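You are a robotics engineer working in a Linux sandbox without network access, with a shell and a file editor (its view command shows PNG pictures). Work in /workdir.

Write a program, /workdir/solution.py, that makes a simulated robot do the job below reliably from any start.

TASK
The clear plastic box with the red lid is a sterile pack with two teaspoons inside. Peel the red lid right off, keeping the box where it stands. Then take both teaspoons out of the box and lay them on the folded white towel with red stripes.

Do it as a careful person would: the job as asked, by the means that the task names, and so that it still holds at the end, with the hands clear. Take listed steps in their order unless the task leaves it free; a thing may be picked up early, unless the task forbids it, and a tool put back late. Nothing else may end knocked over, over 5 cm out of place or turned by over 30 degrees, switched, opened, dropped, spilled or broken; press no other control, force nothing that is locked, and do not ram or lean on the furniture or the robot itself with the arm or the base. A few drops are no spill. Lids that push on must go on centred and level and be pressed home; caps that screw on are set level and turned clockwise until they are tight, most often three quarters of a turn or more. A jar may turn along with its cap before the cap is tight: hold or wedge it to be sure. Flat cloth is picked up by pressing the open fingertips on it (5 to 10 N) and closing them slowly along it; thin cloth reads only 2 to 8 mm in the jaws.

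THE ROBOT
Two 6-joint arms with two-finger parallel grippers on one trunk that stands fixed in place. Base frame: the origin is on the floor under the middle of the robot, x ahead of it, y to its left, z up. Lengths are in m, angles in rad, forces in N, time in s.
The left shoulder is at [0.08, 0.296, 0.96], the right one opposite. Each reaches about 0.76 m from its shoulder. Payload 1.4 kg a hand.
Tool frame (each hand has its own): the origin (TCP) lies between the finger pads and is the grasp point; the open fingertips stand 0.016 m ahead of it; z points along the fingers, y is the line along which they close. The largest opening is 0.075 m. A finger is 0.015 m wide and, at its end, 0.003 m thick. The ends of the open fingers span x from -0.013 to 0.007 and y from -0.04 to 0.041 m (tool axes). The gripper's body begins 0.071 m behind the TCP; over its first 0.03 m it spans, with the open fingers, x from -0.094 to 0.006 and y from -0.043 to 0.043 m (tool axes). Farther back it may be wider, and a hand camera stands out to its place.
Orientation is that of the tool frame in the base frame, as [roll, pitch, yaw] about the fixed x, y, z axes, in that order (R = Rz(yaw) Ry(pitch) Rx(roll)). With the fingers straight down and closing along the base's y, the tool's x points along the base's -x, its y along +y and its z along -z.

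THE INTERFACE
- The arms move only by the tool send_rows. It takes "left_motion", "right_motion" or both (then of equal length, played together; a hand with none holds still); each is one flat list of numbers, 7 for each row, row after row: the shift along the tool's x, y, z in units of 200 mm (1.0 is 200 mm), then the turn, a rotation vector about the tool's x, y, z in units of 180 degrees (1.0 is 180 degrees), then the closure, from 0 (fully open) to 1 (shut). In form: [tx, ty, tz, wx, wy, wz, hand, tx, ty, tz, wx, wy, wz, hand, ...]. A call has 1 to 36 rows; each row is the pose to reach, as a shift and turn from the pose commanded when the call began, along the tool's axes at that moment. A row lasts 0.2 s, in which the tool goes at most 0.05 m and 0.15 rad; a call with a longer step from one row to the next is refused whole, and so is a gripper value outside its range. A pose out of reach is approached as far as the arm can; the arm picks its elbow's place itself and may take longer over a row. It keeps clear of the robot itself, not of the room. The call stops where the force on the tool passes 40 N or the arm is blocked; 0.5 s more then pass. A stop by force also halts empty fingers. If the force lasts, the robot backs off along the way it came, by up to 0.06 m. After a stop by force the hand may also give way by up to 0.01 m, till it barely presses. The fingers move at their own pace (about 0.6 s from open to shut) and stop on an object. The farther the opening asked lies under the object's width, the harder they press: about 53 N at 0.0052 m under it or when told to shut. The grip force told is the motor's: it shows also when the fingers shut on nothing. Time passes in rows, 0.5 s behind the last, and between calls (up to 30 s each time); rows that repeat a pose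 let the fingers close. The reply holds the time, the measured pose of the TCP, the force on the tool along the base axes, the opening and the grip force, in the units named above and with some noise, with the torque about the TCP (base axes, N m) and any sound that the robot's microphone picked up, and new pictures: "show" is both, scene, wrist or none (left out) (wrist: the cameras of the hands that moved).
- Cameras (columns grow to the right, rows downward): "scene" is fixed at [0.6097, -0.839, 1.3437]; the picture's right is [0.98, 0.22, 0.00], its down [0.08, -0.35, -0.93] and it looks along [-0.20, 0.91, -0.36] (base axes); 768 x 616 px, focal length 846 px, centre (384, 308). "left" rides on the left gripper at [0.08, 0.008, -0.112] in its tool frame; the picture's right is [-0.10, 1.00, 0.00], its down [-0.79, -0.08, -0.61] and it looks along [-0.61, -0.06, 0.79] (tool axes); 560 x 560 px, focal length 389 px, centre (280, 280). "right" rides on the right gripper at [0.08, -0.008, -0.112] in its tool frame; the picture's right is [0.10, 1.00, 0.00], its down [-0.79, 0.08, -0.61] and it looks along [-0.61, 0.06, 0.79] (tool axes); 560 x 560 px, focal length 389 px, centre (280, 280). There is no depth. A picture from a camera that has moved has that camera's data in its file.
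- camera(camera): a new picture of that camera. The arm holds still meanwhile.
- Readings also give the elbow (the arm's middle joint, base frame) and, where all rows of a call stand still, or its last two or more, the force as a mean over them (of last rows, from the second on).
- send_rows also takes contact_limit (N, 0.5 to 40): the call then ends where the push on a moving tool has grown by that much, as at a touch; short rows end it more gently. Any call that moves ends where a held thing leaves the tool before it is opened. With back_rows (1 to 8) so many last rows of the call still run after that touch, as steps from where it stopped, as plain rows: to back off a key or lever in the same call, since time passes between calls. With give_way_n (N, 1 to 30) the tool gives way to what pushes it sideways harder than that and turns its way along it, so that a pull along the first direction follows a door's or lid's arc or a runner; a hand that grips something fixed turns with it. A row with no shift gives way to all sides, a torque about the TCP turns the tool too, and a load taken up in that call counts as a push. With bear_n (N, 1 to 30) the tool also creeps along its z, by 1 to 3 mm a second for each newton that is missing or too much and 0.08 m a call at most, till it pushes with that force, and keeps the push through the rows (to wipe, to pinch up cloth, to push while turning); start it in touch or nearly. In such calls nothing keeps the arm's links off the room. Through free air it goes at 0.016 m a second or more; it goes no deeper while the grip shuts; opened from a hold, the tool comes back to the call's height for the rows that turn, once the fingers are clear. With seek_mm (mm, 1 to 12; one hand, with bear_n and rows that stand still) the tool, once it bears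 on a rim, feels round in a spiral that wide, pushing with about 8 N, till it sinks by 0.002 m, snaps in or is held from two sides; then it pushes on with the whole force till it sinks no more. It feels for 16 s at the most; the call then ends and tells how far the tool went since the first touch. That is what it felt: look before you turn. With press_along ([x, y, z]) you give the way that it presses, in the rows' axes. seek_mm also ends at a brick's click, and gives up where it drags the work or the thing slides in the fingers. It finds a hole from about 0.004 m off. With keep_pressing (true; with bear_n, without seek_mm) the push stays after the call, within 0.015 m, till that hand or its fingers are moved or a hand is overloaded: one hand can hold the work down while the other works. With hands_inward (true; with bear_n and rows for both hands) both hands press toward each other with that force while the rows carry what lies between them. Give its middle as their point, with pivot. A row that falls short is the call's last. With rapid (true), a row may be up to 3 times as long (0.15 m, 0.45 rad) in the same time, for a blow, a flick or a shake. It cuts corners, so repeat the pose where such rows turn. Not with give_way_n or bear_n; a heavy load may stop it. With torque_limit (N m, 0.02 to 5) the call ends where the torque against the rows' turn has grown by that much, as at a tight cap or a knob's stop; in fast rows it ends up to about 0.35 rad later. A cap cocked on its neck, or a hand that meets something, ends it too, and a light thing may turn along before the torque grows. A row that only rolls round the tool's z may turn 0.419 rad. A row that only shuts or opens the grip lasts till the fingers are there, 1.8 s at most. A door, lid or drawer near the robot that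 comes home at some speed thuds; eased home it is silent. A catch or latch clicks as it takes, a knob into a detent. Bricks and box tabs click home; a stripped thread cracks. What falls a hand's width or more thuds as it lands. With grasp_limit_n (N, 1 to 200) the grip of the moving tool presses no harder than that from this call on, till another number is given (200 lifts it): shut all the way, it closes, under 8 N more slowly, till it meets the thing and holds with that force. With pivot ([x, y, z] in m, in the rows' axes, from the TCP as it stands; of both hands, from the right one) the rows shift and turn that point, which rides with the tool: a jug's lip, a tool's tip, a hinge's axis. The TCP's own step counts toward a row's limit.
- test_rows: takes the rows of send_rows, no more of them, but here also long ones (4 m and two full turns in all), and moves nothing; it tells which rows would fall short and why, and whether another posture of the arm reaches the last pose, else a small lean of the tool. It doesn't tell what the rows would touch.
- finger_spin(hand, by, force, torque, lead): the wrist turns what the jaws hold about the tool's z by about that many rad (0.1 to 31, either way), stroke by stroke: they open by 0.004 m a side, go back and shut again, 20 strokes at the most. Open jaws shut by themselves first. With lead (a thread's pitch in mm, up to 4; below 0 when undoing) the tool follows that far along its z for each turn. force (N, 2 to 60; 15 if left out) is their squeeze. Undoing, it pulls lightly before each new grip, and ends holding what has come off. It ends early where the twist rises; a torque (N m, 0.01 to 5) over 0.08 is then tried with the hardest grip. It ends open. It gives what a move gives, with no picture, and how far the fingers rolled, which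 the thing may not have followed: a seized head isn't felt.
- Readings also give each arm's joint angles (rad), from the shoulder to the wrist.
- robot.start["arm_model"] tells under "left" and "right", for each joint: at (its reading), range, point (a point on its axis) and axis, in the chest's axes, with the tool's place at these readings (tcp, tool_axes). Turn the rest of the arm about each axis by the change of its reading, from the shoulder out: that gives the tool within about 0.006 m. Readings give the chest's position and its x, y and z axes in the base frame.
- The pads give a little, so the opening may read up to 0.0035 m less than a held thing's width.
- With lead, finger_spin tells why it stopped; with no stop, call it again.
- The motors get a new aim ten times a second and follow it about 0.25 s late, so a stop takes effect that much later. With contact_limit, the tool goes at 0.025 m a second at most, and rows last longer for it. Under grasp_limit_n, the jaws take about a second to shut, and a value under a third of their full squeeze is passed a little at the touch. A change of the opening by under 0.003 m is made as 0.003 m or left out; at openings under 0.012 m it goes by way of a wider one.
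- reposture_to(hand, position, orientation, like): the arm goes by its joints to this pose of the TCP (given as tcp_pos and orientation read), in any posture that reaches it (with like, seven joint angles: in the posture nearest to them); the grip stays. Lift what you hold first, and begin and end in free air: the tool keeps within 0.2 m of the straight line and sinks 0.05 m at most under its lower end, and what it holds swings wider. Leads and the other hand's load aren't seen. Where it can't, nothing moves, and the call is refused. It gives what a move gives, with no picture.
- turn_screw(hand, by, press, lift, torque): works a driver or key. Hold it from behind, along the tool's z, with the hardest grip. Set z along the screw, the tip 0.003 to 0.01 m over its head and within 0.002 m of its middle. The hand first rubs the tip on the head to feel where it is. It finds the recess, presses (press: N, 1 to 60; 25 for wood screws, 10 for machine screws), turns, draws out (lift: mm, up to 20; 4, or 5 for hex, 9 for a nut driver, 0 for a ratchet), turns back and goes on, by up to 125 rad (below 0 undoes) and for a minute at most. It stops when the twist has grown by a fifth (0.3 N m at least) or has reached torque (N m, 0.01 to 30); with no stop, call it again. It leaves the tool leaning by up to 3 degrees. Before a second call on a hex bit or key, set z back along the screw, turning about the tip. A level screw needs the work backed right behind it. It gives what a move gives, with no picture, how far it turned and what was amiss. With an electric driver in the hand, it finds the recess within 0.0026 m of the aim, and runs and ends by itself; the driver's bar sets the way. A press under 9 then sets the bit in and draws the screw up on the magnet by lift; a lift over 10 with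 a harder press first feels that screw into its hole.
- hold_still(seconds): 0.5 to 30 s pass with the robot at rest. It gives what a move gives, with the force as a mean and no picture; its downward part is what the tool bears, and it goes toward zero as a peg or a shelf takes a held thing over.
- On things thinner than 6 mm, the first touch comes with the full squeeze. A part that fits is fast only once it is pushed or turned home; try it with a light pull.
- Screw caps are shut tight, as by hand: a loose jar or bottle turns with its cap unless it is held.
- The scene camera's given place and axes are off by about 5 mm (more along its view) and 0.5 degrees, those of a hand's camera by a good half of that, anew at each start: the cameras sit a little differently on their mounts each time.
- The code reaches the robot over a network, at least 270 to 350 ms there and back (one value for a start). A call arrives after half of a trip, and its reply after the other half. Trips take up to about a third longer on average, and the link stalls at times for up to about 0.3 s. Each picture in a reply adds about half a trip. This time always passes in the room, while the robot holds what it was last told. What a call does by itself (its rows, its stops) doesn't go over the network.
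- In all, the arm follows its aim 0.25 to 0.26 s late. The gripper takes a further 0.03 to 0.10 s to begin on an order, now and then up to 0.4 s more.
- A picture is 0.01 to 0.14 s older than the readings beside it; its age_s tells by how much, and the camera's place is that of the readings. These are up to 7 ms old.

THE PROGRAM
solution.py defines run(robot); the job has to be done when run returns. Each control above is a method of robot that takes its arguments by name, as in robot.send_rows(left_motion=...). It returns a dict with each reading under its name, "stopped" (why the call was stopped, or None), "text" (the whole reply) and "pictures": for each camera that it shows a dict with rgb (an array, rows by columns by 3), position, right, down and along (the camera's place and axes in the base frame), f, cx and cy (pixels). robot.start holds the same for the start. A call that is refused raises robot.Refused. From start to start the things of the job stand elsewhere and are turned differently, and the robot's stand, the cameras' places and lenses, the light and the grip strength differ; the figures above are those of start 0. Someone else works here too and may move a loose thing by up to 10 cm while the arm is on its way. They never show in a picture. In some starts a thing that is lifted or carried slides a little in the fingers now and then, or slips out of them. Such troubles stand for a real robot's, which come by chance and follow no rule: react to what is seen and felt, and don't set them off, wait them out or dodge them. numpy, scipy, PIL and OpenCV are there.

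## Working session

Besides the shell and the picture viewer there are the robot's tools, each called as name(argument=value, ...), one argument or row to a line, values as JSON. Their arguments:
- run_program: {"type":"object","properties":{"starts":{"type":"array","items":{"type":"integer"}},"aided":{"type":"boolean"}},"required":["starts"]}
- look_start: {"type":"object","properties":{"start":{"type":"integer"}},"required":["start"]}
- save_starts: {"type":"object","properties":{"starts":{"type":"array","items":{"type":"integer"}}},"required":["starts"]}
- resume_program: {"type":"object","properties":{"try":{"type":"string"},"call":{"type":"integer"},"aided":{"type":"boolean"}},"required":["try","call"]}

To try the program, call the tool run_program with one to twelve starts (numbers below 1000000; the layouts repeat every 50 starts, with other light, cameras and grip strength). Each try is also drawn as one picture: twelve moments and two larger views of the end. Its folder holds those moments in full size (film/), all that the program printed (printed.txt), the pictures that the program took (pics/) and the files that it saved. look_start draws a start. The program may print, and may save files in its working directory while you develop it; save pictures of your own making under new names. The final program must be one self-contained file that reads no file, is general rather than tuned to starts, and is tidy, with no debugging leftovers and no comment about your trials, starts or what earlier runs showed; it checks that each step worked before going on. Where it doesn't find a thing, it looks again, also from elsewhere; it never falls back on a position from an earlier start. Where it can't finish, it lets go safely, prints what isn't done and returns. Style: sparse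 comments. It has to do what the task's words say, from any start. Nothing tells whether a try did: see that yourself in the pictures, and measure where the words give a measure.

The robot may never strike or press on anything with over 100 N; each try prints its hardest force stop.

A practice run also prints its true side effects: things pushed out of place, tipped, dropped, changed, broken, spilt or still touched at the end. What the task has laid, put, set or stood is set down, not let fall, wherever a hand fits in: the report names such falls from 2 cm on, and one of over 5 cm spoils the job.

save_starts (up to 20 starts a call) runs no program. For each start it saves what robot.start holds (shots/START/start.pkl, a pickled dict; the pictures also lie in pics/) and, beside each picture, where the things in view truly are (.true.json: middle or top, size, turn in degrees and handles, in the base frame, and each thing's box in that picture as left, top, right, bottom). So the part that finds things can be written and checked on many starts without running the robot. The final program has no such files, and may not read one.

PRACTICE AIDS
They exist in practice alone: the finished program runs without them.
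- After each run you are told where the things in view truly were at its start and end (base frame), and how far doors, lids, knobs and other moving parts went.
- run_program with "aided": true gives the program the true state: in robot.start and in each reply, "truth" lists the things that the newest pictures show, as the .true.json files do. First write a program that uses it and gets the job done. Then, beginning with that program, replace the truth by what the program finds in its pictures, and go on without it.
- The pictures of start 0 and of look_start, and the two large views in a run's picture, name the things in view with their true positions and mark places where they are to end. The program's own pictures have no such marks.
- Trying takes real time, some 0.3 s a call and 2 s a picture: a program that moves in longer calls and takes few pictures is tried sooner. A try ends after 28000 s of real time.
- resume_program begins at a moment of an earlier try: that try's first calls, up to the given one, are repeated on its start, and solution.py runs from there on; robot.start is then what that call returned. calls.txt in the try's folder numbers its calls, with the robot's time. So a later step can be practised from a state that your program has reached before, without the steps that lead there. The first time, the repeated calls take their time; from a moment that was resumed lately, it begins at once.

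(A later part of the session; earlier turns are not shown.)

```bash
cd /workdir && cat src/*.py | head -700
```

```text
"""Peel the lid off the sterile box and lay its two teaspoons on the striped towel."""
from itertools import product

import cv2
import numpy as np
from scipy.ndimage import gaussian_filter, map_coordinates
from scipy.optimize import least_squares
from scipy.spatial.transform import Rotation

COUNTER = 0.9
WORKPLACE = (0.55, 0.0)
OPEN = 0.075
TIP = 0.016


class Trouble(Exception):
    pass


# Geometry

def pose(p, R=np.eye(3)):
    T = np.eye(4)
    T[:3, :3], T[:3, 3] = R, p
    return T


def unit(v):
    return np.asarray(v, float) / np.linalg.norm(v)


def spin(w):
    return cv2.Rodrigues(np.asarray(w, float))[0]


def frame(z, x):
    z = unit(z)
    x = unit(x - z * np.dot(x, z))
    return np.column_stack([x, np.cross(z, x), z])


def twist(A, B):
    """Shift and turn from pose A to pose B."""
    return np.r_[B[:3, 3] - A[:3, 3], Rotation.from_matrix(B[:3, :3] @ A[:3, :3].T).as_rotvec()]


def motion(d):
    return pose(d[:3], spin(d[3:]))


def carry(T, points):
    return np.asarray(points) @ T[:3, :3].T + T[:3, 3]


def place(x, y, yaw=0.0):
    return pose([x, y, COUNTER], spin([0, 0, yaw]))


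def yaw_of(T):
    return np.arctan2(T[1, 0], T[0, 0])


def wrapped(angle):
    return (angle + np.pi) % (2 * np.pi) - np.pi


def facing(yaw, dip, roll=0.0):
    """Tool axes for fingers that point along yaw, dipped and rolled (degrees); unrolled, the jaws close level."""
    level = frame([1, 0, 0], [0, 0, -1])
    yaw, dip, roll = np.radians([yaw, dip, roll])
    return spin([0, 0, yaw]) @ spin([0, dip, 0]) @ spin([roll, 0, 0]) @ level


def tips_at(point, R):
    return pose(point - TIP * R[:, 2], R)


def backed(T, back=0.0, up=0.0):
    return pose(T[:3, 3] - back * T[:3, 2] + [0, 0, up], T[:3, :3])


def raised(T, z):
    return backed(T, up=max(z - T[2, 3], 0))


# Pictures

def project(pic, C, points):
    Q = (points - C[:3, 3]) @ C[:3, :3]
    return Q[:, :2] / np.maximum(Q[:, 2:], 0.01) * pic['f'] + [pic['cx'] - 0.5, pic['cy'] - 0.5]


def redness(rgb):
    r, g, b = cv2.split(cv2.GaussianBlur(rgb.astype(np.float32), (0, 0), 0.7))
    return (r - np.maximum(g, b) - 0.7 * np.maximum(g - b, 0)) / (r + 12)


class TopView:
    """A level grid at height z round a point, onto which pictures are laid."""

    def __init__(self, middle, half, z, cell):
        self.cell = cell
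        xs, ys = (m + np.arange(-h, h, cell) for m, h in zip(middle, half))
        self.xy = np.dstack(np.meshgrid(xs, ys))
        self.points = np.column_stack([self.xy.reshape(-1, 2), np.full(xs.size * ys.size, z)])

    def lay(self, pic, C, image):
        uv = project(pic, C, self.points).astype(np.float32).reshape(self.xy.shape)
        return cv2.remap(image, uv[..., 0], uv[..., 1], cv2.INTER_LINEAR)

    def match(self, image, pattern, radius, yaws):
        """Best score and place of a pattern, given as weights over a thing's own x and y."""
        n = int(radius / self.cell)
        X, Y = np.meshgrid(*[np.arange(-n, n + 1) * self.cell] * 2)
        best = (-np.inf, None)
        for yaw in yaws:
            c, s = np.cos(yaw), np.sin(yaw)
            weights = pattern(c * X + s * Y, c * Y - s * X).astype(np.float32)
            _, score, _, (i, j) = cv2.minMaxLoc(cv2.filter2D(image, -1, weights, borderType=cv2.BORDER_CONSTANT))
            if score > best[0]:
                best = (score, place(*self.xy[j, i], yaw))
        return best


def rounded(x, y, a, b, r):
    """Signed distance from a rounded rectangle."""
    dx, dy = np.abs(x) - a + r, np.abs(y) - b + r
    return np.hypot(np.maximum(dx, 0), np.maximum(dy, 0)) + np.minimum(np.maximum(dx, dy), 0) - r


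def outside(T, shape, xy):
    """Signed distance of points from the outline of a thing that lies at T."""
    return rounded(*np.moveaxis((xy - T[:2, 3]) @ T[:2, :2], -1, 0), *shape)


def red_mask(pic):
    return np.clip((redness(pic['rgb']) - 0.15) / 0.25, 0, 1)


# The lid and its box

BOX, BOX_FLOOR, BOX_TOP = (0.081, 0.045, 0.026), 0.004, 0.061
LID = (0.0845, 0.0486, 0.030)
LID_TABS, LID_LOW, LID_TOP = 0.0409, 0.0508, 0.068
LID_HEIGHT = LID_TOP - LID_TABS
LID_MIDDLE = pose([0, 0, 0.06])


def lid_parts():
    a, b, r = LID
    t = np.concatenate([np.linspace(k, k + 1, 7) for k in range(4)]) * np.pi / 2
    corners = np.repeat([(1, 1), (-1, 1), (-1, -1), (1, -1)], 7, axis=0) * [a - r, b - r]
    body = np.vstack([np.column_stack([corners + (r - inset) * np.column_stack([np.cos(t), np.sin(t)]), np.full(28, z)])
                      for inset, z in ((0, LID_LOW), (0, 0.065), (0.0014, 0.0671), (0.0045, LID_TOP))])
    tab = np.array([(x, y, z) for x in (0.0828, 0.0843) for y in (-0.0247, 0.0247) for z in (LID_TABS, 0.065)])
    return [body, tab, tab * [-1, 1, 1]]


def lid_pattern(x, y):
    d = rounded(x, y, *LID)
    inside, ring = d < -0.004, (d > 0.008) & (d < 0.03)
    return inside / inside.sum() - ring / ring.sum()


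def spot_lid(pic, C, top=COUNTER + LID_TOP):
    views = [TopView(WORKPLACE, (0.35, 0.7), z, 0.004) for z in (top - 0.002, top - 0.016)]
    red = np.minimum(*[view.lay(pic, C, red_mask(pic)) for view in views])
    score, T = views[0].match(red, lid_pattern, 0.12, np.radians(np.arange(-90, 90, 7.5)))
    return T if score > 0.45 else None


def aim_at_lid(pic, C):
    """Turn the camera till the lid's expected silhouette covers the red patch that is most like it."""
    uv = project(pic, C, lid_parts()[0])
    corner, size = uv.min(0) - 16, np.ptp(uv, axis=0) + 32
    if size.max() > 1000:
        return C
    shape = np.zeros((size[::-1] / 2).astype(int), np.float32)
    cv2.fillConvexPoly(shape, cv2.convexHull(((uv - corner) / 2).astype(np.int32)), 1)
    ring = cv2.dilate(shape, np.ones((13, 13))) - shape
    red = cv2.resize(red_mask(pic), None, fx=0.5, fy=0.5, interpolation=cv2.INTER_AREA)
    score = cv2.filter2D(red, -1, shape / shape.sum() - ring / ring.sum(), borderType=cv2.BORDER_CONSTANT)
    expected, found = (unit([u - pic['cx'], v - pic['cy'], pic['f']])
                       for u, v in (corner + size / 2, 2 * np.array(cv2.minMaxLoc(score)[3])))
    return C @ pose([0, 0, 0], spin(np.cross(found, expected)))


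def lid_outline(pic, C):
    """Points on the lid's silhouette, with their outward normals in the picture."""
    hulls = []
    for P in lid_parts():
        uv = project(pic, C, P).astype(np.float32)
        k = cv2.convexHull(uv, returnPoints=False)[:, 0]
        hulls.append((P[k], uv[k]))
    points, normals = [], []
    for P, uv in hulls:
        d = np.roll(uv, -1, 0) - uv
        length = np.linalg.norm(d, axis=1)
        run = np.r_[0, np.cumsum(length)]
        s = np.arange(2, min(run[-1], 4000), 4.0)
        i = np.searchsorted(run, s, 'right') - 1
        t = ((s - run[i]) / length[i])[:, None]
        X = P[i] * (1 - t) + np.roll(P, -1, 0)[i] * t
        q = project(pic, C, X)
        n = np.column_stack([d[i, 1], -d[i, 0]]) / length[i, None]
        n *= np.sign(((q - uv.mean(0)) * n).sum(1))[:, None]
        keep = np.array([all(cv2.pointPolygonTest(other, (float(u), float(v)), False) < 0
                             for _, other in hulls if other is not uv) for u, v in q + 1.5 * n], bool)
        points.append(X[keep])
        normals.append(n[keep])
    return np.vstack(points), np.vstack(normals)


def red_edges(red, contrast, q, n, reach):
    """Where the red ends along each normal, and whether such an edge was found."""
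    s = np.arange(-reach - 2, reach + 2.01, 0.5)
    xy = q[:, None] + s[None, :, None] * n[:, None]
    v, d = (map_coordinates(image, [xy[..., 1], xy[..., 0]], order=1, cval=np.nan) for image in (red, contrast))
    drop = np.nan_to_num(v[:, :-8] - v[:, 8:]) * (v[:, :-8] > 0.22) * (v[:, 8:] < 0.3)
    rows, k = np.arange(len(q)), np.argmax(drop * (1 - 0.5 * (s[4:-4] / reach) ** 2), 1)
    w = d[rows[:, None], k[:, None] + np.arange(9)]
    step = w[:, 0] - w[:, -1]
    part = np.clip((w - w[:, -1:]) / np.maximum(step, 1)[:, None], 0, 1)
    offset = np.nan_to_num(s[k] + 0.5 * (part.sum(1) - 0.5))
    return q + offset[:, None] * n, (drop[rows, k] > 0.18) & (step > 12)


def fit_lid(pic, guess):
    """The share of the outline that fits, the camera's pose in the box's frame and its covariance."""
    rgb = pic['rgb'].astype(np.float32)
    red, contrast = redness(rgb), cv2.GaussianBlur(rgb[..., 0] - rgb[..., 1], (0, 0), 0.7)
    spread, y = np.array([0.02] * 3 + [0.06] * 3), np.zeros(6)

    def camera(y):
        return LID_MIDDLE @ motion(y * spread) @ np.linalg.inv(LID_MIDDLE) @ guess

    for reach in (16, 11, 7, 4, 3, 3):
        X, n = lid_outline(pic, camera(y))
        edge, found = red_edges(red, contrast, project(pic, camera(y), X), n, reach)
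        if found.sum() < 20:
            return 0.0, None, None

        def misfit(y):
            return np.r_[((project(pic, camera(y), X[found]) - edge[found]) * n[found]).sum(1), y]

        fit = least_squares(misfit, y, loss='cauchy', f_scale=max(0.6, reach / 5), max_nfev=15)
        y = fit.x
    J = fit.jac[:-6] / spread
    information = J.T @ J * 60 / found.sum() + np.diag(0.1 / spread ** 2)
    return (np.abs(fit.fun[:-6]) < 1.2).sum() / len(X), camera(y), np.linalg.inv(information)


# The towel

TOWEL = (0.079, 0.082, 0.002)
TOWEL_TOP = 0.017


def towel_pattern(x, y):
    wave = np.cos(2 * np.pi * x / 0.0328) * (np.abs(y) < 0.076)
    stripes, gaps = np.maximum(wave - 0.4, 0) * (np.abs(x) < 0.08), np.maximum(-wave, 0) * (np.abs(x) < 0.066)
    return stripes / stripes.sum() - gaps / gaps.sum()


def spot_towel(pic, C):
    red, z = red_mask(pic), COUNTER + TOWEL_TOP
    view = TopView(WORKPLACE, (0.3, 0.65), z, 0.004)
    _, T = view.match(view.lay(pic, C, red), towel_pattern, 0.14, np.radians(np.arange(-90, 90, 5)))
    view = TopView(T[:2, 3], (0.15, 0.15), z, 0.002)
    return view.match(view.lay(pic, C, red), towel_pattern, 0.14, yaw_of(T) + np.radians(np.arange(-4, 5)))


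# The open fingertips in the left hand's picture; the right one's is its mirror image

FINGERTIPS = [
    ((0.004, -0.040, 0.008), [(179.6, 239.8), (174.3, 238.4), (171.1, 240.4), (141.8, 281.4), (136.8, 286.9),
                              (117.4, 305.4), (187.3, 305.4), (186.2, 262.4)]),
    ((0.004, 0.040, 0.008), [(380.4, 222.8), (378.3, 247.2), (382.6, 285.4), (434.4, 285.4), (434.4, 271.8),
                             (417.9, 257.8), (388.1, 222.1), (384.3, 220.9)])]


def fingertip_shifts(pic, side):
    """For each fingertip that stands out clearly: its place on the tool and how far it is off in the picture."""
    def peak(a, b, c):
        return 0.5 * (a - c) / min(a - 2 * b + c, -1e-6)

    grey = np.log(pic['rgb'][:, ::side, 0].astype(np.float32) + 8)
    for point, outline in FINGERTIPS:
        outline = np.array(outline)
        u, v = outline[np.argmin(outline[:, 1])].astype(int) - [35, 12]
        shape = np.ones((56 * 8, 70 * 8), np.float32)
        cv2.fillPoly(shape, [np.round((outline - [u, v] + 0.5) * 8 - 0.5).astype(np.int32)], 0)
        shape = cv2.GaussianBlur(cv2.resize(shape, (70, 56), interpolation=cv2.INTER_AREA), (0, 0), 0.8)
        score = cv2.matchTemplate(grey[v - 25:v + 81, u - 25:u + 95], shape, cv2.TM_CCOEFF_NORMED)
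        j, i = np.array(np.unravel_index(score[1:-1, 1:-1].argmax(), (49, 49))) + 1
        if score[j, i] > 0.85:
            shift = [side * (i - 25 + peak(*score[j, i - 1:i + 2])), j - 25 + peak(*score[j - 1:j + 2, i])]
            yield np.array([point]) * [1, side, 1], np.array(shift)


# The counter

def bare_counter(view, pic, C):
    """Where the picture shows the counter's own pale colour."""
    rgb = cv2.medianBlur(view.lay(pic, C, pic['rgb']), 5).astype(np.float32) + 4
    light, tint = rgb.mean(2), np.log(rgb[..., ::2] / rgb[..., 1:2])
    near = (light > 60) & (np.linalg.norm(view.xy - C[:2, 3], axis=2) < 0.45)
    if not near.any():
        return near
    pale = near & (light >= np.median(light[near]))
    return (light > 0.6 * np.median(light[pale])) & (np.abs(tint - np.median(tint[pale], 0)).max(2) < 0.07)


# The spoons; a spoon's place is (x, y, yaw), with the bowl ahead

BOWL_AT, HANDLE_END = 0.047, -0.07
ABOVE_FINGERS = 212


def spoon_model():
    """Six edges of 16 points (rim, handle's sides, their flanks, beyond the ends), points just ahead, inner points."""
    def rim(t, scale=1.0):
        c, s = np.cos(t), np.sin(t)
        return np.column_stack([BOWL_AT + 0.022 * scale * c, 0.0135 * scale * s, 0.008 - 0.002 * c])

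    def edge(x, side, out=0.0):
        knots = [HANDLE_END, -0.055, -0.02, 0.01, 0.022]
        return np.column_stack([x, side * (out + np.interp(x, knots, [0.0034, 0.0036, 0.0028, 0.0021, 0.0021])),
                                np.interp(x, knots, [0.002, 0.004, 0.01, 0.0135, 0.013])])

    t, x = (np.arange(16) + 0.5) * np.pi / 8, np.linspace(-0.066, 0.018, 16)
    beyond = np.r_[np.linspace(-0.09, -0.076, 8), np.linspace(0.078, 0.092, 8)]
    edges = [np.vstack([rim(t + 10 * d), *(edge(x + d, side, out) for out in (0, 0.005) for side in (1, -1)),
                        edge(beyond + d, (-1) ** np.arange(16)) * [1, 1, 0.3]]) for d in (0, 0.001)]
    return *edges, np.vstack([rim(t[::2], 0.75), rim(t[1::2], 0.4), edge(x, 0)])


SPOON_EDGES, SPOON_AHEAD, SPOON_INSIDE = spoon_model()


def lying(places, floor, props, P):
    """Where a spoon's own points are at each of the places; its bowl and its end lie props above the floor."""
    along = np.column_stack([np.cos(places[:, 2]), np.sin(places[:, 2])])
    bowl, end = (floor(places[:, :2] + x * along) + up for x, up in zip((BOWL_AT, HANDLE_END), props))
    slope = (bowl - end) / (BOWL_AT - HANDLE_END)
    turns = Rotation.from_euler('ZY', np.column_stack([places[:, 2], -np.arcsin(slope)])).as_matrix()
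    return np.column_stack([places[:, :2], end - HANDLE_END * slope])[:, None] + P @ turns.transpose(0, 2, 1)


class SpoonFinder:
    """Steel is colourless and glints; edges are kept as complex numbers of twice their normal's angle."""

    def __init__(self, pic, C, floor):
        self.pic, self.C, self.floor, self.props = pic, C, floor, (0.0, 0.0)
        rgb = cv2.GaussianBlur(pic['rgb'][:ABOVE_FINGERS].astype(np.float32), (0, 0), 0.6) + 20
        light, tint = np.log(rgb[..., 0]), np.log(rgb[..., ::2] / rgb[..., 1:2])
        g = (cv2.Sobel(light, -1, 1, 0) + 1j * cv2.Sobel(light, -1, 0, 1)) / 8
        level = 2 * np.median(np.abs(g)) + 1e-3
        colour = np.abs(tint - np.median(tint, (0, 1))).max(2)
        dark = cv2.morphologyEx((rgb.max(2) < 85).astype(np.uint8), cv2.MORPH_OPEN, np.ones((9, 9)))
        self.plain = np.clip((0.3 - colour) / 0.12, 0, 1) * (1 - dark)
        g *= cv2.dilate(dark, np.ones((7, 7))) == 0
        edges, strong = (g * g / (np.abs(g) ** 2 + (k * level) ** 2) for k in (1, 3))
        self.edges = gaussian_filter(edges, 0.9)
        strong *= cv2.erode(self.plain, np.ones((3, 3)))
        self.glints = gaussian_filter(np.abs(strong), 3) - 0.7 * np.abs(gaussian_filter(strong, 3))

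    def pixels(self, places, P):
        points = lying(places, self.floor, self.props, P)
< truncated lines 370-385 >
...sides = 0.7 * np.minimum(one, other) + 0.3 * np.maximum(one, other)
        return np.prod(np.maximum([rim + 0.2, sides - clutter, glints * 2], 0), 0) ** (1 / 3) * bowl * handle

    def fit(self, bowl, yaw=0.0, spread=180):
        """The score and place of the best spoon with its bowl near a point."""
        for along, across, turns in (([0], np.arange(-8, 9, 1.3), np.arange(-spread, spread, 1.2)),
                                     (np.arange(-12, 13, 2), np.arange(-2, 3), np.arange(-2, 2.1, 0.5)),
                                     (np.arange(-3, 4), np.arange(-1, 1.1, 0.25), np.arange(-1, 1.1, 0.25))):
            a, b, turn = (grid.ravel() for grid in np.meshgrid(along, across, yaw + np.radians(turns)))
            bowls = bowl @ [1, 1j] + (a + 1j * b) * np.exp(1j * turn) / 1000
            middles = bowls - BOWL_AT * np.exp(1j * turn)
            places = np.column_stack([middles.real, middles.imag, turn])
            scores = self.score(places)
            k = scores.argmax()
            bowl, yaw = np.array([bowls[k].real, bowls[k].imag]), turn[k]
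        return scores[k], places[k]

    def search(self, middle, half, most=12):
        """Scores and places of the spoons whose bowls lie in a square round a point, best first."""
        view, fits = TopView(middle, (half, half), 0.0, 0.003), []
        view.points[:, 2] = self.floor(view.points[:, :2]) + self.props[0] + 0.008
        bowls = gaussian_filter(view.lay(self.pic, self.C, self.glints.astype(np.float32)), 2.5)
        while len(fits) < most and bowls.max() > 0.05:
            xy = view.xy.reshape(-1, 2)[bowls.argmax()]
            fits.append(self.fit(xy))
            bowls[np.linalg.norm(view.xy - xy, axis=2) < 0.017] = 0
        found = []
        for score, spot in sorted(fits, key=lambda fit: -fit[0]):
            if all(spoon_gap(bowl_of(spot)[None], other, 0.075) > 0.014 for _, other in found):
                found.append((score, spot))
        return found


def spoon_line(spot, xs):
    return spot[:2] + np.outer(xs, [np.cos(spot[2]), np.sin(spot[2])])


def bowl_of(spot):
    return spoon_line(spot, [BOWL_AT])[0]


def spoon_gap(points, spot, length=0.06):
    """The least distance of the points from a spoon's axis."""
    return np.linalg.norm(points[:, None] - spoon_line(spot, np.linspace(-0.07, length, 30)), axis=2).min()


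def same_spoon(a, b):
    D = np.linalg.inv(place(*a)) @ place(*b)
    return abs(D[0, 3]) < 0.035 and abs(D[1, 3]) < 0.016 and abs(yaw_of(D)) < 0.35


# The arms

PLAY = np.array([0.004, 0.009, 0.009, 0.007, 0.007, 0.006])
LEAST_BEND = 0.75  # a straighter elbow reads its friction as a great force
WRIST_SAG = 0.035
STIFFNESS = np.array([80.0, 80.0, 80.0, 10.0, 10.0, 10.0])


class Belief:
    """A Kalman estimate of the box's place, the lid's seat on it, and the errors of the scene camera and the arms."""
    BOX, SCENE, SEAT = slice(0, 3), slice(3, 9), slice(39, 45)
    ARMS = {'left': slice(9, 24), 'right': slice(24, 39)}

    def __init__(self):
        arm = [0.007] * 3 + [0.05] * 3 + [0.012] * 3 + [0.004] * 3 + [0.006] * 3
        self.mean = np.r_[WORKPLACE, np.zeros(43)]
        self.cov = np.diag(np.square([0.3, 0.3, 0.5] + [0.006] * 3 + [0.008] * 3 + arm * 2 + [0.0] * 6))

    def loosen(self, part, spreads):
        self.cov[part, part] += np.diag(np.square(spreads))

    def update(self, misfit, noise, gate):
        """Take in a measurement, given as a function that should be zero, unless it is too unlikely."""
        x = self.mean
        for _ in range(3):
            r = misfit(x)
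            H = np.column_stack([(misfit(x + d) - r) * 1e6 for d in np.eye(len(x)) * 1e-6])
            weight = np.linalg.inv(H @ self.cov @ H.T + noise)
            surprise, gain = r + H @ (self.mean - x), self.cov @ H.T @ weight
            x = self.mean - gain @ surprise
        if surprise @ weight @ surprise > gate:
            return False
        self.mean, self.cov = x, self.cov - gain @ H @ self.cov
        return True


class Arm:
    """Kinematics in joint readings; the poses that go in and out are true ones."""

    def __init__(self, name, start, belief):
        model, chest = start['arm_model'][name], np.array(start['chest position'])
        self.name, self.belief, self.side = name, belief, 1 if name == 'left' else -1
        self.used = [i for i, axis in enumerate(model['axis']) if any(axis)]
        self.axes = np.array([unit(model['axis'][i]) for i in self.used])
        self.points = np.array(model['point'])[self.used] + chest
        self.zero = np.array(model['at'])[self.used]
        self.low, self.high = (np.array(model['range'])[self.used] + [0.02, -0.02]).T
        self.low[2] = max(self.low[2], LEAST_BEND)
        self.high[3] -= WRIST_SAG
        self.tool = pose(model['tcp'] + chest, Rotation.from_matrix(np.array(model['tool_axes']).T).as_matrix())
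        self.mount = pose([0.08, self.side * 0.0079, -0.1113],
                          frame([-0.6091, -self.side * 0.0598, 0.7908], [-self.side * 0.0975, 0.9952, 0.0]))
        self.read(start)
        self.home, self.aim, self.opening = self.q, self.q, OPEN

    def chain(self, q):
        T, axes, points = np.eye(4), [], []
        for axis, point, angle in zip(self.axes, self.points, q - self.zero):
            axes.append(T[:3, :3] @ axis)
            points.append(carry(T, point))
            R = spin(axis * angle)
            T = T @ pose(point - R @ point, R)
        T = T @ self.tool
        return T, np.hstack([np.cross(axes, T[:3, 3] - np.array(points)), axes]).T

    def solve(self, T, q, low=-np.inf, high=np.inf, turn=0.2):
        weight = np.array([1, 1, 1, turn, turn, turn])
        for _ in range(30):
            now, J = self.chain(q)
            e, J = twist(now, T) * weight, J * weight[:, None]
            for _ in range(2):
                step = np.linalg.solve(J.T @ J + 2e-5 * np.eye(6), J.T @ e)
                J = J * ~((q <= low) & (step < 0) | (q >= high) & (step > 0))
            q, before = np.clip(q + np.clip(step, -0.3, 0.3), low, high), q
            if np.abs(q - before).max() < 1e-4:
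                break
        return q, np.linalg.norm(e)

    def read(self, reply):
        value = {key[len(self.name) + 1:]: v for key, v in reply.items() if key.startswith(self.name)}
        T = pose(value['tcp_pos'], Rotation.from_euler('xyz', value['orientation']).as_matrix())
        self.q = self.solve(T, np.array(value['joint angles'])[self.used])[0]
        self.width, self.grip, self.force = value['width'], value['grasp_force'], np.array(value['wrist_force'])

    def errors(self, x=None):
        return np.split((self.belief.mean if x is None else x)[Belief.ARMS[self.name]], [6, 9])

    def at(self, q=None, x=None):
        offset, shift, _ = self.errors(x)
        return pose(shift) @ self.chain((self.q if q is None else q) + offset)[0]

    def camera_mount(self, x=None):
        return self.mount @ motion(self.errors(x)[2])

    def joints_for(self, T, near, leaning=False):
        """Joint readings for a true pose, or None where it is out of reach; leaning gives up the exact turn."""
        offset, shift, _ = self.errors()
        for turn, within in ((0.2, 0.003), (0.03, 0.015))[:1 + leaning]:
            q, miss = self.solve(pose(-shift) @ T, near + offset, self.low + offset, self.high + offset, turn)
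            if miss < within:
                return q - offset
        return None

    def reaches(self, T):
        return any(self.joints_for(T, near) is not None for near in (self.q, self.home))

    def bearing(self, xy):
        """The direction of a point from the shoulder, in degrees."""
        return np.degrees(np.arctan2(*(xy - self.points[0, :2])[::-1]))

    def plan(self, goals, step=0.035):
        """Joint aims along straight lines through the goals; each joint is led by its dead band."""
        q, before, aims = self.q, self.at(), []
        lead = np.clip(self.aim - q, -PLAY, PLAY)
        for T in goals:
            d = twist(before, T)
            n = int(max(np.linalg.norm(d[:3]) / step, np.linalg.norm(d[3:]) / 0.11)) + 1
            for part in np.arange(1, n + 1) / n:
                between = pose(before[:3, 3] + d[:3] * part, spin(d[3:] * part) @ before[:3, :3])
                ahead = self.joints_for(between, q, leaning=True)
                if ahead is None:
                    raise Trouble(f'a pose is out of reach of the {self.name} arm')
                lead, q = np.clip(lead + 8 * (ahead - q), -PLAY, PLAY), ahead
                aims.append(q + lead)
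            before = T
        return aims + aims[-1:]

    def loaded(self, q, force, point):
        """The aim with which the soft joints, standing at q, exert a force through a point."""
        J = self.chain(q + self.errors()[0])[1]
        return q + J.T @ np.r_[force, np.cross(point - self.at(q)[:3, 3], force)] / STIFFNESS

    def divided(self, aims):
        steps, before = [], self.aim
        for aim in aims:
            d = twist(self.chain(before)[0], self.chain(aim)[0])
            n = int(max(np.linalg.norm(d[:3]) / 0.045, np.linalg.norm(d[3:]) / 0.135)) + 1
            steps += list(np.linspace(before, aim, n + 1)[1:])
            before = aim
        return steps

    def rows(self, aims):
        base, rows = np.linalg.inv(self.chain(self.aim)[0]), []
        for aim in aims:
            d = twist(np.eye(4), base @ self.chain(aim)[0])
            rows += [*d[:3] / 0.2, *d[3:] / np.pi, np.clip(1 - self.opening / OPEN, 0, 1)]
        return [float(v) for v in rows]


class Rig:
    """Moves the arms and keeps the belief up to date."""

    def __init__(self, robot):
        self.robot, self.reply, self.belief, self.popped = robot, robot.start, Belief(), False
        self.left, self.right = self.arms = [Arm(name, robot.start, self.belief) for name in ('left', 'right')]

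    def take(self, reply):
        self.reply = reply
        self.popped |= 'pop' in str(reply.get('heard'))
        for arm in self.arms:
            arm.read(reply)

    def send(self, plans, **options):
        """Play the arms' joint aims together; tells whether they ran to the end."""
        plans = {arm: arm.divided(aims) for arm, aims in plans.items()}
        count = max(map(len, plans.values()))
        for first in range(0, count, 36):
            parts = {arm: (aims + aims[-1:] * count)[first:min(first + 36, count)] for arm, aims in plans.items()}
            self.take(self.robot.send_rows(**{f'{arm.name}_motion': arm.rows(part) for arm, part in parts.items()},
                                           **options))
            if self.reply['stopped']:
                for arm in self.arms:
                    arm.aim = arm.q
                return False
            for arm, part in parts.items():
                arm.aim = part[-1]
        return True

    def move(self, arm, *goals, step=0.035):
        """A move through free air; tells whether it got there."""
        done = self.send({arm: arm.plan(goals, step)})
        if np.linalg.norm(arm.force) < 12:
            arm.aim = arm.q + np.clip(arm.aim - arm.q, -1.7 * PLAY, 1.7 * PLAY)
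        return done and np.linalg.norm(twist(arm.at(), goals[-1])[:3]) < 0.015

    def settle(self, arm, T, within=0.001):
        """Work off what friction has left of the way to T."""
        for _ in range(4):
            q = arm.joints_for(T, arm.q)
            if q is None or np.linalg.norm(twist(arm.at(), T)[:3]) < within or np.linalg.norm(arm.force) > 12:
                break
            rest, lead = q - arm.q, np.clip(arm.aim - arm.q, -1.5 * PLAY, 1.5 * PLAY)
            push = np.sign(rest) * np.maximum(lead * np.sign(rest), 0.7 * PLAY)
            self.send({arm: [q + np.where(np.abs(rest) < 0.0007, 0.5 * lead, push)] * 2})

    def jaws(self, arm, opening, **options):
        arm.opening = opening
        return self.send({arm: [arm.aim] * 2}, **options)

    def open_hand(self, arm):
        """Jaws that hold something nearly as wide as they open ignore the order till they have squeezed it."""
        for squeezed in (0.069, 0.066, 0.06):
            self.jaws(arm, OPEN)
            if arm.width > 0.074 and arm.grip < 3:
                return
            if arm.width > 0.071:
                self.jaws(arm, squeezed, grasp_limit_n=200)
        raise Trouble(f'the {arm.name} hand does not open')

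    def picture(self, name):
        return self.robot.camera(camera=name)['pictures'][name]

    def camera(self, name, pic, x=None):
        x = self.belief.mean if x is None else x
        if name == 'scene':
            return pose(pic['position'], frame(pic['along'], pic['right'])) @ motion(x[Belief.SCENE])
        arm = self.left if name == 'left' else self.right
        return arm.at(x=x) @ arm.camera_mount(x)

    def box(self, x=None):
        return place(*(self.belief.mean if x is None else x)[Belief.BOX])

    def seat(self, x=None):
        """The box's frame as the lid has it, which differs only once the lid has come loose."""
        shift = motion((self.belief.mean if x is None else x)[Belief.SEAT])
        return self.box(x) @ LID_MIDDLE @ shift @ np.linalg.inv(LID_MIDDLE)

    def see_fingertips(self, arm, pic):
        """Learn from the open fingertips how the camera sits on the hand; tells whether both were seen."""
        seen = 0
        for point, shift in fingertip_shifts(pic, arm.side):
            pixel = project(pic, arm.mount, point)[0] + shift
            seen += self.belief.update(lambda x: project(pic, arm.camera_mount(x), point)[0] - pixel, np.eye(2), 16)
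        return seen == 2

    def see_lid(self, name, pic):
        """Learn from the outline of the lid on its box; tells whether it was seen about where it was expected."""
        C = self.camera(name, pic)
        share, seen, cov = fit_lid(pic, aim_at_lid(pic, np.linalg.inv(self.seat()) @ C))
        spotted = spot_lid(pic, C) if share < 0.75 else None
        if spotted is not None:
            fits = [fit_lid(pic, aim_at_lid(pic, np.linalg.inv(place(*spotted[:2, 3], yaw)) @ C))
                    for yaw in (yaw_of(spotted), 0.0)]
            share, seen, cov = max([(share, seen, cov)] + [f for f in fits if f[0] > 0.75], key=lambda f: f[0])
        if share < 0.45:
            return False

        def misfit(x):
            D = seen @ np.linalg.inv(self.camera(name, pic, x)) @ self.seat(x)
            return twist(LID_MIDDLE, D @ LID_MIDDLE)

        noise = cov + np.diag(np.square([0.001] * 3 + [0.005] * 3))
        if self.belief.update(misfit, noise, 30):
            return True
        if share > 0.75:
            self.belief.loosen(Belief.BOX, [0.3, 0.3, 0.5])
            self.belief.update(misfit, noise, 60)
        return False


# The job

HAND = np.array([(x, side * y, z) for side in (1, -1) for x, y, z in (
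    (0.007, 0.013, 0.016), (0.005, 0.022, -0.015), (0.0, 0.036, -0.05), (0.006, 0.043, -0.075), (0.05, 0.02, -0.085),
    (0.1, 0.022, -0.1), (0.1, 0.022, -0.13))])
```

```bash
cd /workdir && cat src/e_job.py
```

```text
# The job

HAND = np.array([(x, side * y, z) for side in (1, -1) for x, y, z in (
    (0.007, 0.013, 0.016), (0.005, 0.022, -0.015), (0.0, 0.036, -0.05), (0.006, 0.043, -0.075), (0.05, 0.02, -0.085),
    (0.1, 0.022, -0.1), (0.1, 0.022, -0.13))])


class Job(Rig):
    def __init__(self, robot):
        super().__init__(robot)
        self.towel = self.lid = self.lid_in_hand = self.dip = self.lost_at = None
        self.laid, self.bite, self.loose = [], 0.0056, False
        self.ground = TopView(WORKPLACE, (0.3, 0.7), COUNTER, 0.005)
        self.bare = np.zeros(self.ground.xy.shape[:2], bool)

    # Looking

    def first_reachable(self, arm, poses):
        for T in poses:
            if arm.reaches(T):
                return T
        raise Trouble(f'the {arm.name} arm cannot reach')

    def park(self, arm):
        T = pose((0.33, arm.side * 0.38, 1.07), facing(-arm.side * 30, 60))
        for attempt in range(4):
            if np.linalg.norm(twist(arm.at(), T)[:3]) < 0.05:
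                return
            if attempt == 2:  # a joint may be at its end on the straight way
                self.send({arm: [arm.joints_for(T, arm.home)] * 2})
            self.move(arm, raised(arm.at(), 1.04), T)
        raise Trouble(f'the {arm.name} arm is blocked')

    def look_from(self, arm, base, point, yaw, dip, roll=0.0):
        poses = (base @ pose(point, facing(yaw, dip - less, roll)) for less in range(0, 30, 4))
        self.move(arm, self.first_reachable(arm, poses))
        return self.picture(arm.name)

    def look_at(self, arm, xy, turn=0):
        """A picture with this point of the counter above the fingertips, from as steep as the arm can."""
        ray = arm.mount[:3, :3] @ unit([0, -0.4, 1])
        views = (pose([*xy, COUNTER], facing(arm.bearing(xy) + turn, dip)) @ pose(-0.3 * ray - arm.mount[:3, 3])
                 for dip in range(72, 36, -4))
        view = next((T for T in views if arm.reaches(T)), None)
        if view is None:
            return None
        self.park(self.arms[arm is self.left])
        self.move(arm, raised(arm.at(), 1.0), view)
        return self.picture(arm.name)

    def views(self, points, skip=0):
        """Pictures of the points, one after the other: with the nearer hand first, then from other sides."""
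        angles = [(0, 0), (0, 20), (1, 0), (0, -20), (1, 20)]
        for (other, turn), xy in product(angles[skip:] + angles[:skip], points):
            arm = self.arms[other ^ int(xy[1] < 0)]
            pic = self.look_at(arm, xy, turn)
            if pic:
                yield arm.name, pic, xy

    def see_towel(self, name, pic):
        """Spoons that lie on the towel move with it."""
        score, towel = spot_towel(pic, self.camera(name, pic))
        if score < 0.3:
            return False
        if self.laid:
            turn = wrapped(2 * (yaw_of(towel) - yaw_of(self.towel))) / 2
            shift = place(*towel[:2, 3], turn) @ np.linalg.inv(place(*self.towel[:2, 3]))
            self.laid = [np.r_[(shift @ place(*spot))[:2, 3], spot[2] + turn] for spot in self.laid]
        self.towel = towel
        return True

    def find_box(self):
        if any(self.see_lid('scene', self.picture('scene')) for _ in range(2)):
            return
        points = [self.box()[:2, 3] + [0, side] for side in (0, 0.2, -0.2)]
        if not any(self.see_lid(name, pic) or self.see_lid(name, pic) for name, pic, _ in self.views(points)):
            raise Trouble('the box with the red lid is not to be seen')

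    def survey(self):
        """Finds the fingertips, the box, the towel and the bare counter on the right."""
        left, right = self.arms
        seen = self.see_lid('scene', self.robot.start['pictures']['scene'])
        y = self.box()[1, 3]
        self.send({arm: arm.plan([backed(arm.at(), up=0.06), pose(arm.at()[:3, 3] + [0, 0, 0.13], facing(0, 74)),
                                  pose((0.35, y + side, z), facing(0, 68))])
                   for arm, side, z in ((left, 0.19, 1.04), (right, -0.3, 1.08))})
        for arm in self.arms:
            point = arm.at()[:3, 3]
            for yaw in (0, 20, -20):
                if self.see_fingertips(arm, self.look_from(arm, np.eye(4), point, yaw, 68)):
                    break
        if not seen:
            self.find_box()
        self.see_lid('right', self.look_from(right, self.box(), (-0.12, -0.12, 0.16), 42, 48))
        for side in (-0.45, -0.25):
            pic = self.look_from(right, pose(self.box()[:3, 3]), (-0.13, side, 0.19), 0, 66)
            self.bare |= bare_counter(self.ground, pic, self.camera('right', pic))
        if not self.see_towel('right', pic):
            points = [self.box()[:2, 3] + [0, side] for side in (-0.3, -0.15, -0.5, 0.25)]
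            if not any(self.see_towel(name, pic) for name, pic, _ in self.views(points)):
                raise Trouble('the striped towel is not to be seen')

    # The lid

    def hold_pose(self, dip, depth, up=0.0):
        """The box is wider than the jaws, so they take its near end aslant: by one long wall and the far bevel."""
        ahead = facing(-20, 0)[:, 2]
        return self.box() @ tips_at([-0.049, 0.0055, 0.005 + up] + depth * ahead, facing(-20, dip))

    def reach_box(self):
        """Both hands come to the box, watching it; tells whether it stayed where it was."""
        left, right = self.arms
        for arm, *view in ((right, (-0.12, -0.12, 0.16), 42, 48), (right, (-0.07, -0.13, 0.12), 75, 25, 90),
                           (right, (-0.055, -0.11, 0.085), 80, 15, 90), (left, (-0.13, 0.03, 0.15), -15, 55),
                           (left, (-0.12, 0.035, 0.115), -20, 25)):
            if not self.see_lid(arm.name, self.look_from(arm, self.box(), *view)):
                return False
        dips = (dip for dip in range(4, 20) if all(left.reaches(self.hold_pose(dip, depth)) for depth in (-0.01, 0)))
        self.dip = next(dips, 20)
        return (self.move(left, self.hold_pose(self.dip + 6, -0.045, 0.04))
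                and self.move(left, self.hold_pose(self.dip + 4, -0.035, 0.008), step=0.012)
                and self.see_lid('right', self.picture('right'))
                and self.move(left, self.hold_pose(self.dip, -0.01, 0.001), step=0.006)
                and self.move(left, self.hold_pose(self.dip, -0.002), step=0.003))

    def pinch_pose(self):
        """One finger on top of the lid, the other under its skirt."""
        point = carry(self.seat(), [-0.045, self.bite - LID[1], 0.058])
        return tips_at(point, self.box()[:3, :3] @ facing(80, 15, 90))

    def pinch_lid(self):
        right = self.right
        right.opening = 0.045
        if not (self.see_lid('right', self.picture('right'))
                and self.move(right, backed(self.pinch_pose(), 0.03, 0.002))
                and self.see_lid('right', self.picture('right'))
                and self.move(right, self.pinch_pose(), step=0.006)):
            return False
        self.settle(right, self.pinch_pose(), 0.002)
        self.jaws(right, 0.0, grasp_limit_n=200)
        lid = pose(carry(self.seat(), [0, 0, LID_LOW]), self.box()[:3, :3])
        self.lid_in_hand = np.linalg.inv(right.at()) @ lid
        return self.has_lid() and right.width < 0.021

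    def has_lid(self):
        return self.right.width > 0.012

    def hold_box(self):
        """Close gently: a hard grip alone would squeeze the box out of the jaws. The deeper it is, the wider."""
        left = self.left
        for attempt in range(5):
            self.jaws(left, 0.062, grasp_limit_n=6)
            if left.width > 0.068 or not self.has_lid():
                return self.has_lid()
            deeper = min((0.07 - left.width) / 0.8, 0.006)
            self.jaws(left, OPEN)
            if attempt == 0 and left.force[0] > -7:
                self.move(left, self.hold_pose(self.dip, deeper - 0.002), step=0.003)
            else:
                self.draw_box(1.5 + 200 * deeper)
        return False

    def draw_box(self, force):
        """Where the counter's edge stops the left hand, the right one brings the box a little nearer."""
        right, before = self.right, self.right.at()
        self.send({right: [right.loaded(right.q, -force * self.box()[:3, 0], before[:3, 3])] * 3})
        self.send({right: [right.q] * 2})
        self.belief.mean[:2] += (right.at() - before)[:2, 3]

    def pop_lid(self):
        """The right hand draws the box into the left one's jaws, which then can grip harder, and pulls the lid up."""
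        left, right = self.arms
        axes, point = self.box()[:3, :3], carry(self.box(), [-0.06, -0.028, 0.008])
        hold, pinch, rest = left.q, right.q, {arm: arm.aim for arm in self.arms}

        def load(draw, pull):
            force = axes @ [-draw, 0, pull]
            aims = {right: right.loaded(pinch, force, point), left: left.loaded(hold, -force, point)}
            if np.abs(aims[left] - hold).max() > 0.18:
                del aims[left]
            done = self.send({arm: list(np.linspace(arm.aim, aim, 3)[1:]) for arm, aim in aims.items()})
            return done and self.has_lid()

        if load(3, 0) and load(7, 0):
            self.jaws(left, left.width - 0.007, grasp_limit_n=20)
            for pull in range(2, 12):
                risen = right.at()[2, 3] - right.at(pinch)[2, 3]
                if self.popped or risen > 0.018 or left.width < left.opening + 0.002 or not load(7, pull):
                    break
        self.send({arm: list(np.linspace(arm.aim, aim, 4)[1:]) for arm, aim in rest.items()})
        self.open_hand(left)
        return self.popped

    def free_lid(self):
        """The lower fingertip lies under the box's rim; with the lid's far side up first, the box rolls off it."""
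        left, right = self.arms
        T, axes, hold = right.at(), self.box()[:3, :3], left.at()

        def way(tilt, out, up):
            R = spin(axes[:, 0] * np.radians(tilt)) @ T[:3, :3]
            return tips_at(carry(T, [0, 0, TIP]) + axes @ [0, -out, up], R)

        self.move(left, backed(hold, 0.03), step=0.008)
        self.move(right, way(6, 0, 0), way(12, 0, 0), step=0.003)
        self.move(right, way(19.5, 0.0075, 0.03), step=0.002)
        self.move(right, way(10, 0.008, 0.04), step=0.006)
        self.move(left, backed(hold, 0.001), backed(hold, 0.005), step=0.004)
        self.jaws(left, 0.046, grasp_limit_n=4)
        box_stands = left.width > 0.05
        self.open_hand(left)
        if not box_stands:
            self.move(left, backed(hold, 0.03), step=0.008)
            self.move(right, way(6, 0, 0.01), T, step=0.004)
            self.popped, self.loose = False, True
            self.belief.loosen(Belief.SEAT, [0.003] * 3 + [0.08, 0.08, 0.02])
        return box_stands and right.width > 0.008

    def lid_spot(self):
        """The nearest patch of bare counter on which the right hand can lay the lid."""
        right, xy = self.right, self.ground.xy
        free = self.bare.copy()
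        for T, shape, margin in ((self.towel, TOWEL, 0.012), (self.box(), LID, 0.05)):
            free &= outside(T, shape, xy) > margin
        room = cv2.distanceTransform(free.astype(np.uint8), cv2.DIST_L2, 5) * self.ground.cell
        n = int(0.135 / self.ground.cell)
        X, Y = np.meshgrid(*[np.arange(-n, n + 1) * self.ground.cell] * 2)
        options = []
        for yaw in np.radians(np.arange(-110, 1, 10)):
            x, y = np.cos(yaw) * X + np.sin(yaw) * Y, np.cos(yaw) * Y - np.sin(yaw) * X
            shape = (rounded(x, y, *LID) < 0) | (rounded(x + 0.028, y + 0.075, 0.04, 0.035, 0.01) < 0)
            gap = cv2.erode(room, shape.astype(np.uint8), borderValue=0)[::2, ::2]
            for p, g in zip(xy[::2, ::2][gap > 0.005], gap[gap > 0.005]):
                options.append((np.linalg.norm(p - self.box()[:2, 3]) - 10 * min(g, 0.03), *p, yaw))
        for _, x, y, yaw in sorted(options)[:1500:3]:
            spot = place(x, y, yaw)
            if all(right.joints_for(T, right.q) is not None for T in self.lid_way(spot)):
                return spot
        raise Trouble('there is no free place for the lid')

    def lid_way(self, spot):
        """Poses of the hand: over the spot, with the lid's far edge down, with the fingers down, and drawn out."""
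        level = spot @ np.linalg.inv(self.lid_in_hand)
        tips, ahead = carry(level, [0, 0, TIP]), unit(level[:3, 2] * [1, 1, 0])
        R = spin(np.cross([0, 0, 1], ahead) * np.radians(14)) @ level[:3, :3]
        return [backed(level, up=0.055)] + [tips_at(tips + [0, 0, up] - back * ahead, R)
                                            for up, back in ((0.022, 0), (0.005, 0), (0.009, 0.016), (0.07, 0.035))]

    def lay_lid(self):
        """Returns where the lid has left the hand."""
        right = self.right
        over, edge, down, out, clear = self.lid_way(self.lid_spot())
        aside = pose(self.box()[:3, 1] * -0.085) @ right.at()
        self.move(right, aside, over, step=0.025)
        if right.width < 0.008:
            return (right.at() @ self.lid_in_hand)[:2, 3]
        self.move(right, edge, step=0.008)
        self.jaws(right, 0.0, grasp_limit_n=5)
        self.move(right, down, step=0.004)
        self.jaws(right, 0.026, grasp_limit_n=200)
        self.move(right, out, step=0.006)
        self.move(right, clear)
        return (over @ self.lid_in_hand)[:2, 3]

    def withdraw(self, arm):
        self.open_hand(arm)
        self.move(arm, backed(arm.at(), 0.035, 0.008), step=0.008)
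        self.park(arm)

    def lid_is_off(self, xy):
        """Looks for the lid near where it left the hand, and whether the box is uncovered."""
        lids = (spot_lid(pic, self.camera(name, pic), COUNTER + LID_HEIGHT) for name, pic, _ in self.views([xy]))
        lid, box = next((T for T in lids if T is not None), place(*xy)), self.box()
        top = TopView(box[:2, 3], (0.1, 0.1), COUNTER + BOX_TOP, 0.004)
        mouth = outside(box, BOX, top.xy) < -0.008
        reds = (top.lay(pic, self.camera(name, pic), red_mask(pic)) for name, pic, _ in self.views([box[:2, 3]]))
        if next((red[mouth].mean() for red in reds), 1.0) > 0.3:
            return False
        self.lid = lid
        return True

    def peel_lid(self):
        """One try; a shallow pinch slides off the lid and a deep one takes the box's rim too, so the bite adapts."""
        held = self.reach_box() and self.pinch_lid() and self.hold_box()
        if held and (self.pop_lid() or self.loose) and self.has_lid() and self.free_lid():
            return True
        if not self.has_lid():
            self.bite += 0.002
        elif held:
            self.bite -= 0.0025
        return False

    def remove_lid(self):
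        for attempt in range(8):
            self.loose |= attempt > 1  # a pop may go unheard
            lifted = self.peel_lid()
            xy = self.lay_lid() if lifted else self.box()[:2, 3]
            for arm in self.arms[::-1]:
                self.withdraw(arm)
            if lifted or self.popped:
                if self.lid_is_off(xy):
                    return
                self.belief.loosen(Belief.SEAT, [0.01] * 3 + [0.1] * 3)
            self.belief.loosen(Belief.BOX, [0.005, 0.005, 0.05])
            self.find_box()
        raise Trouble('the lid does not come off')
```

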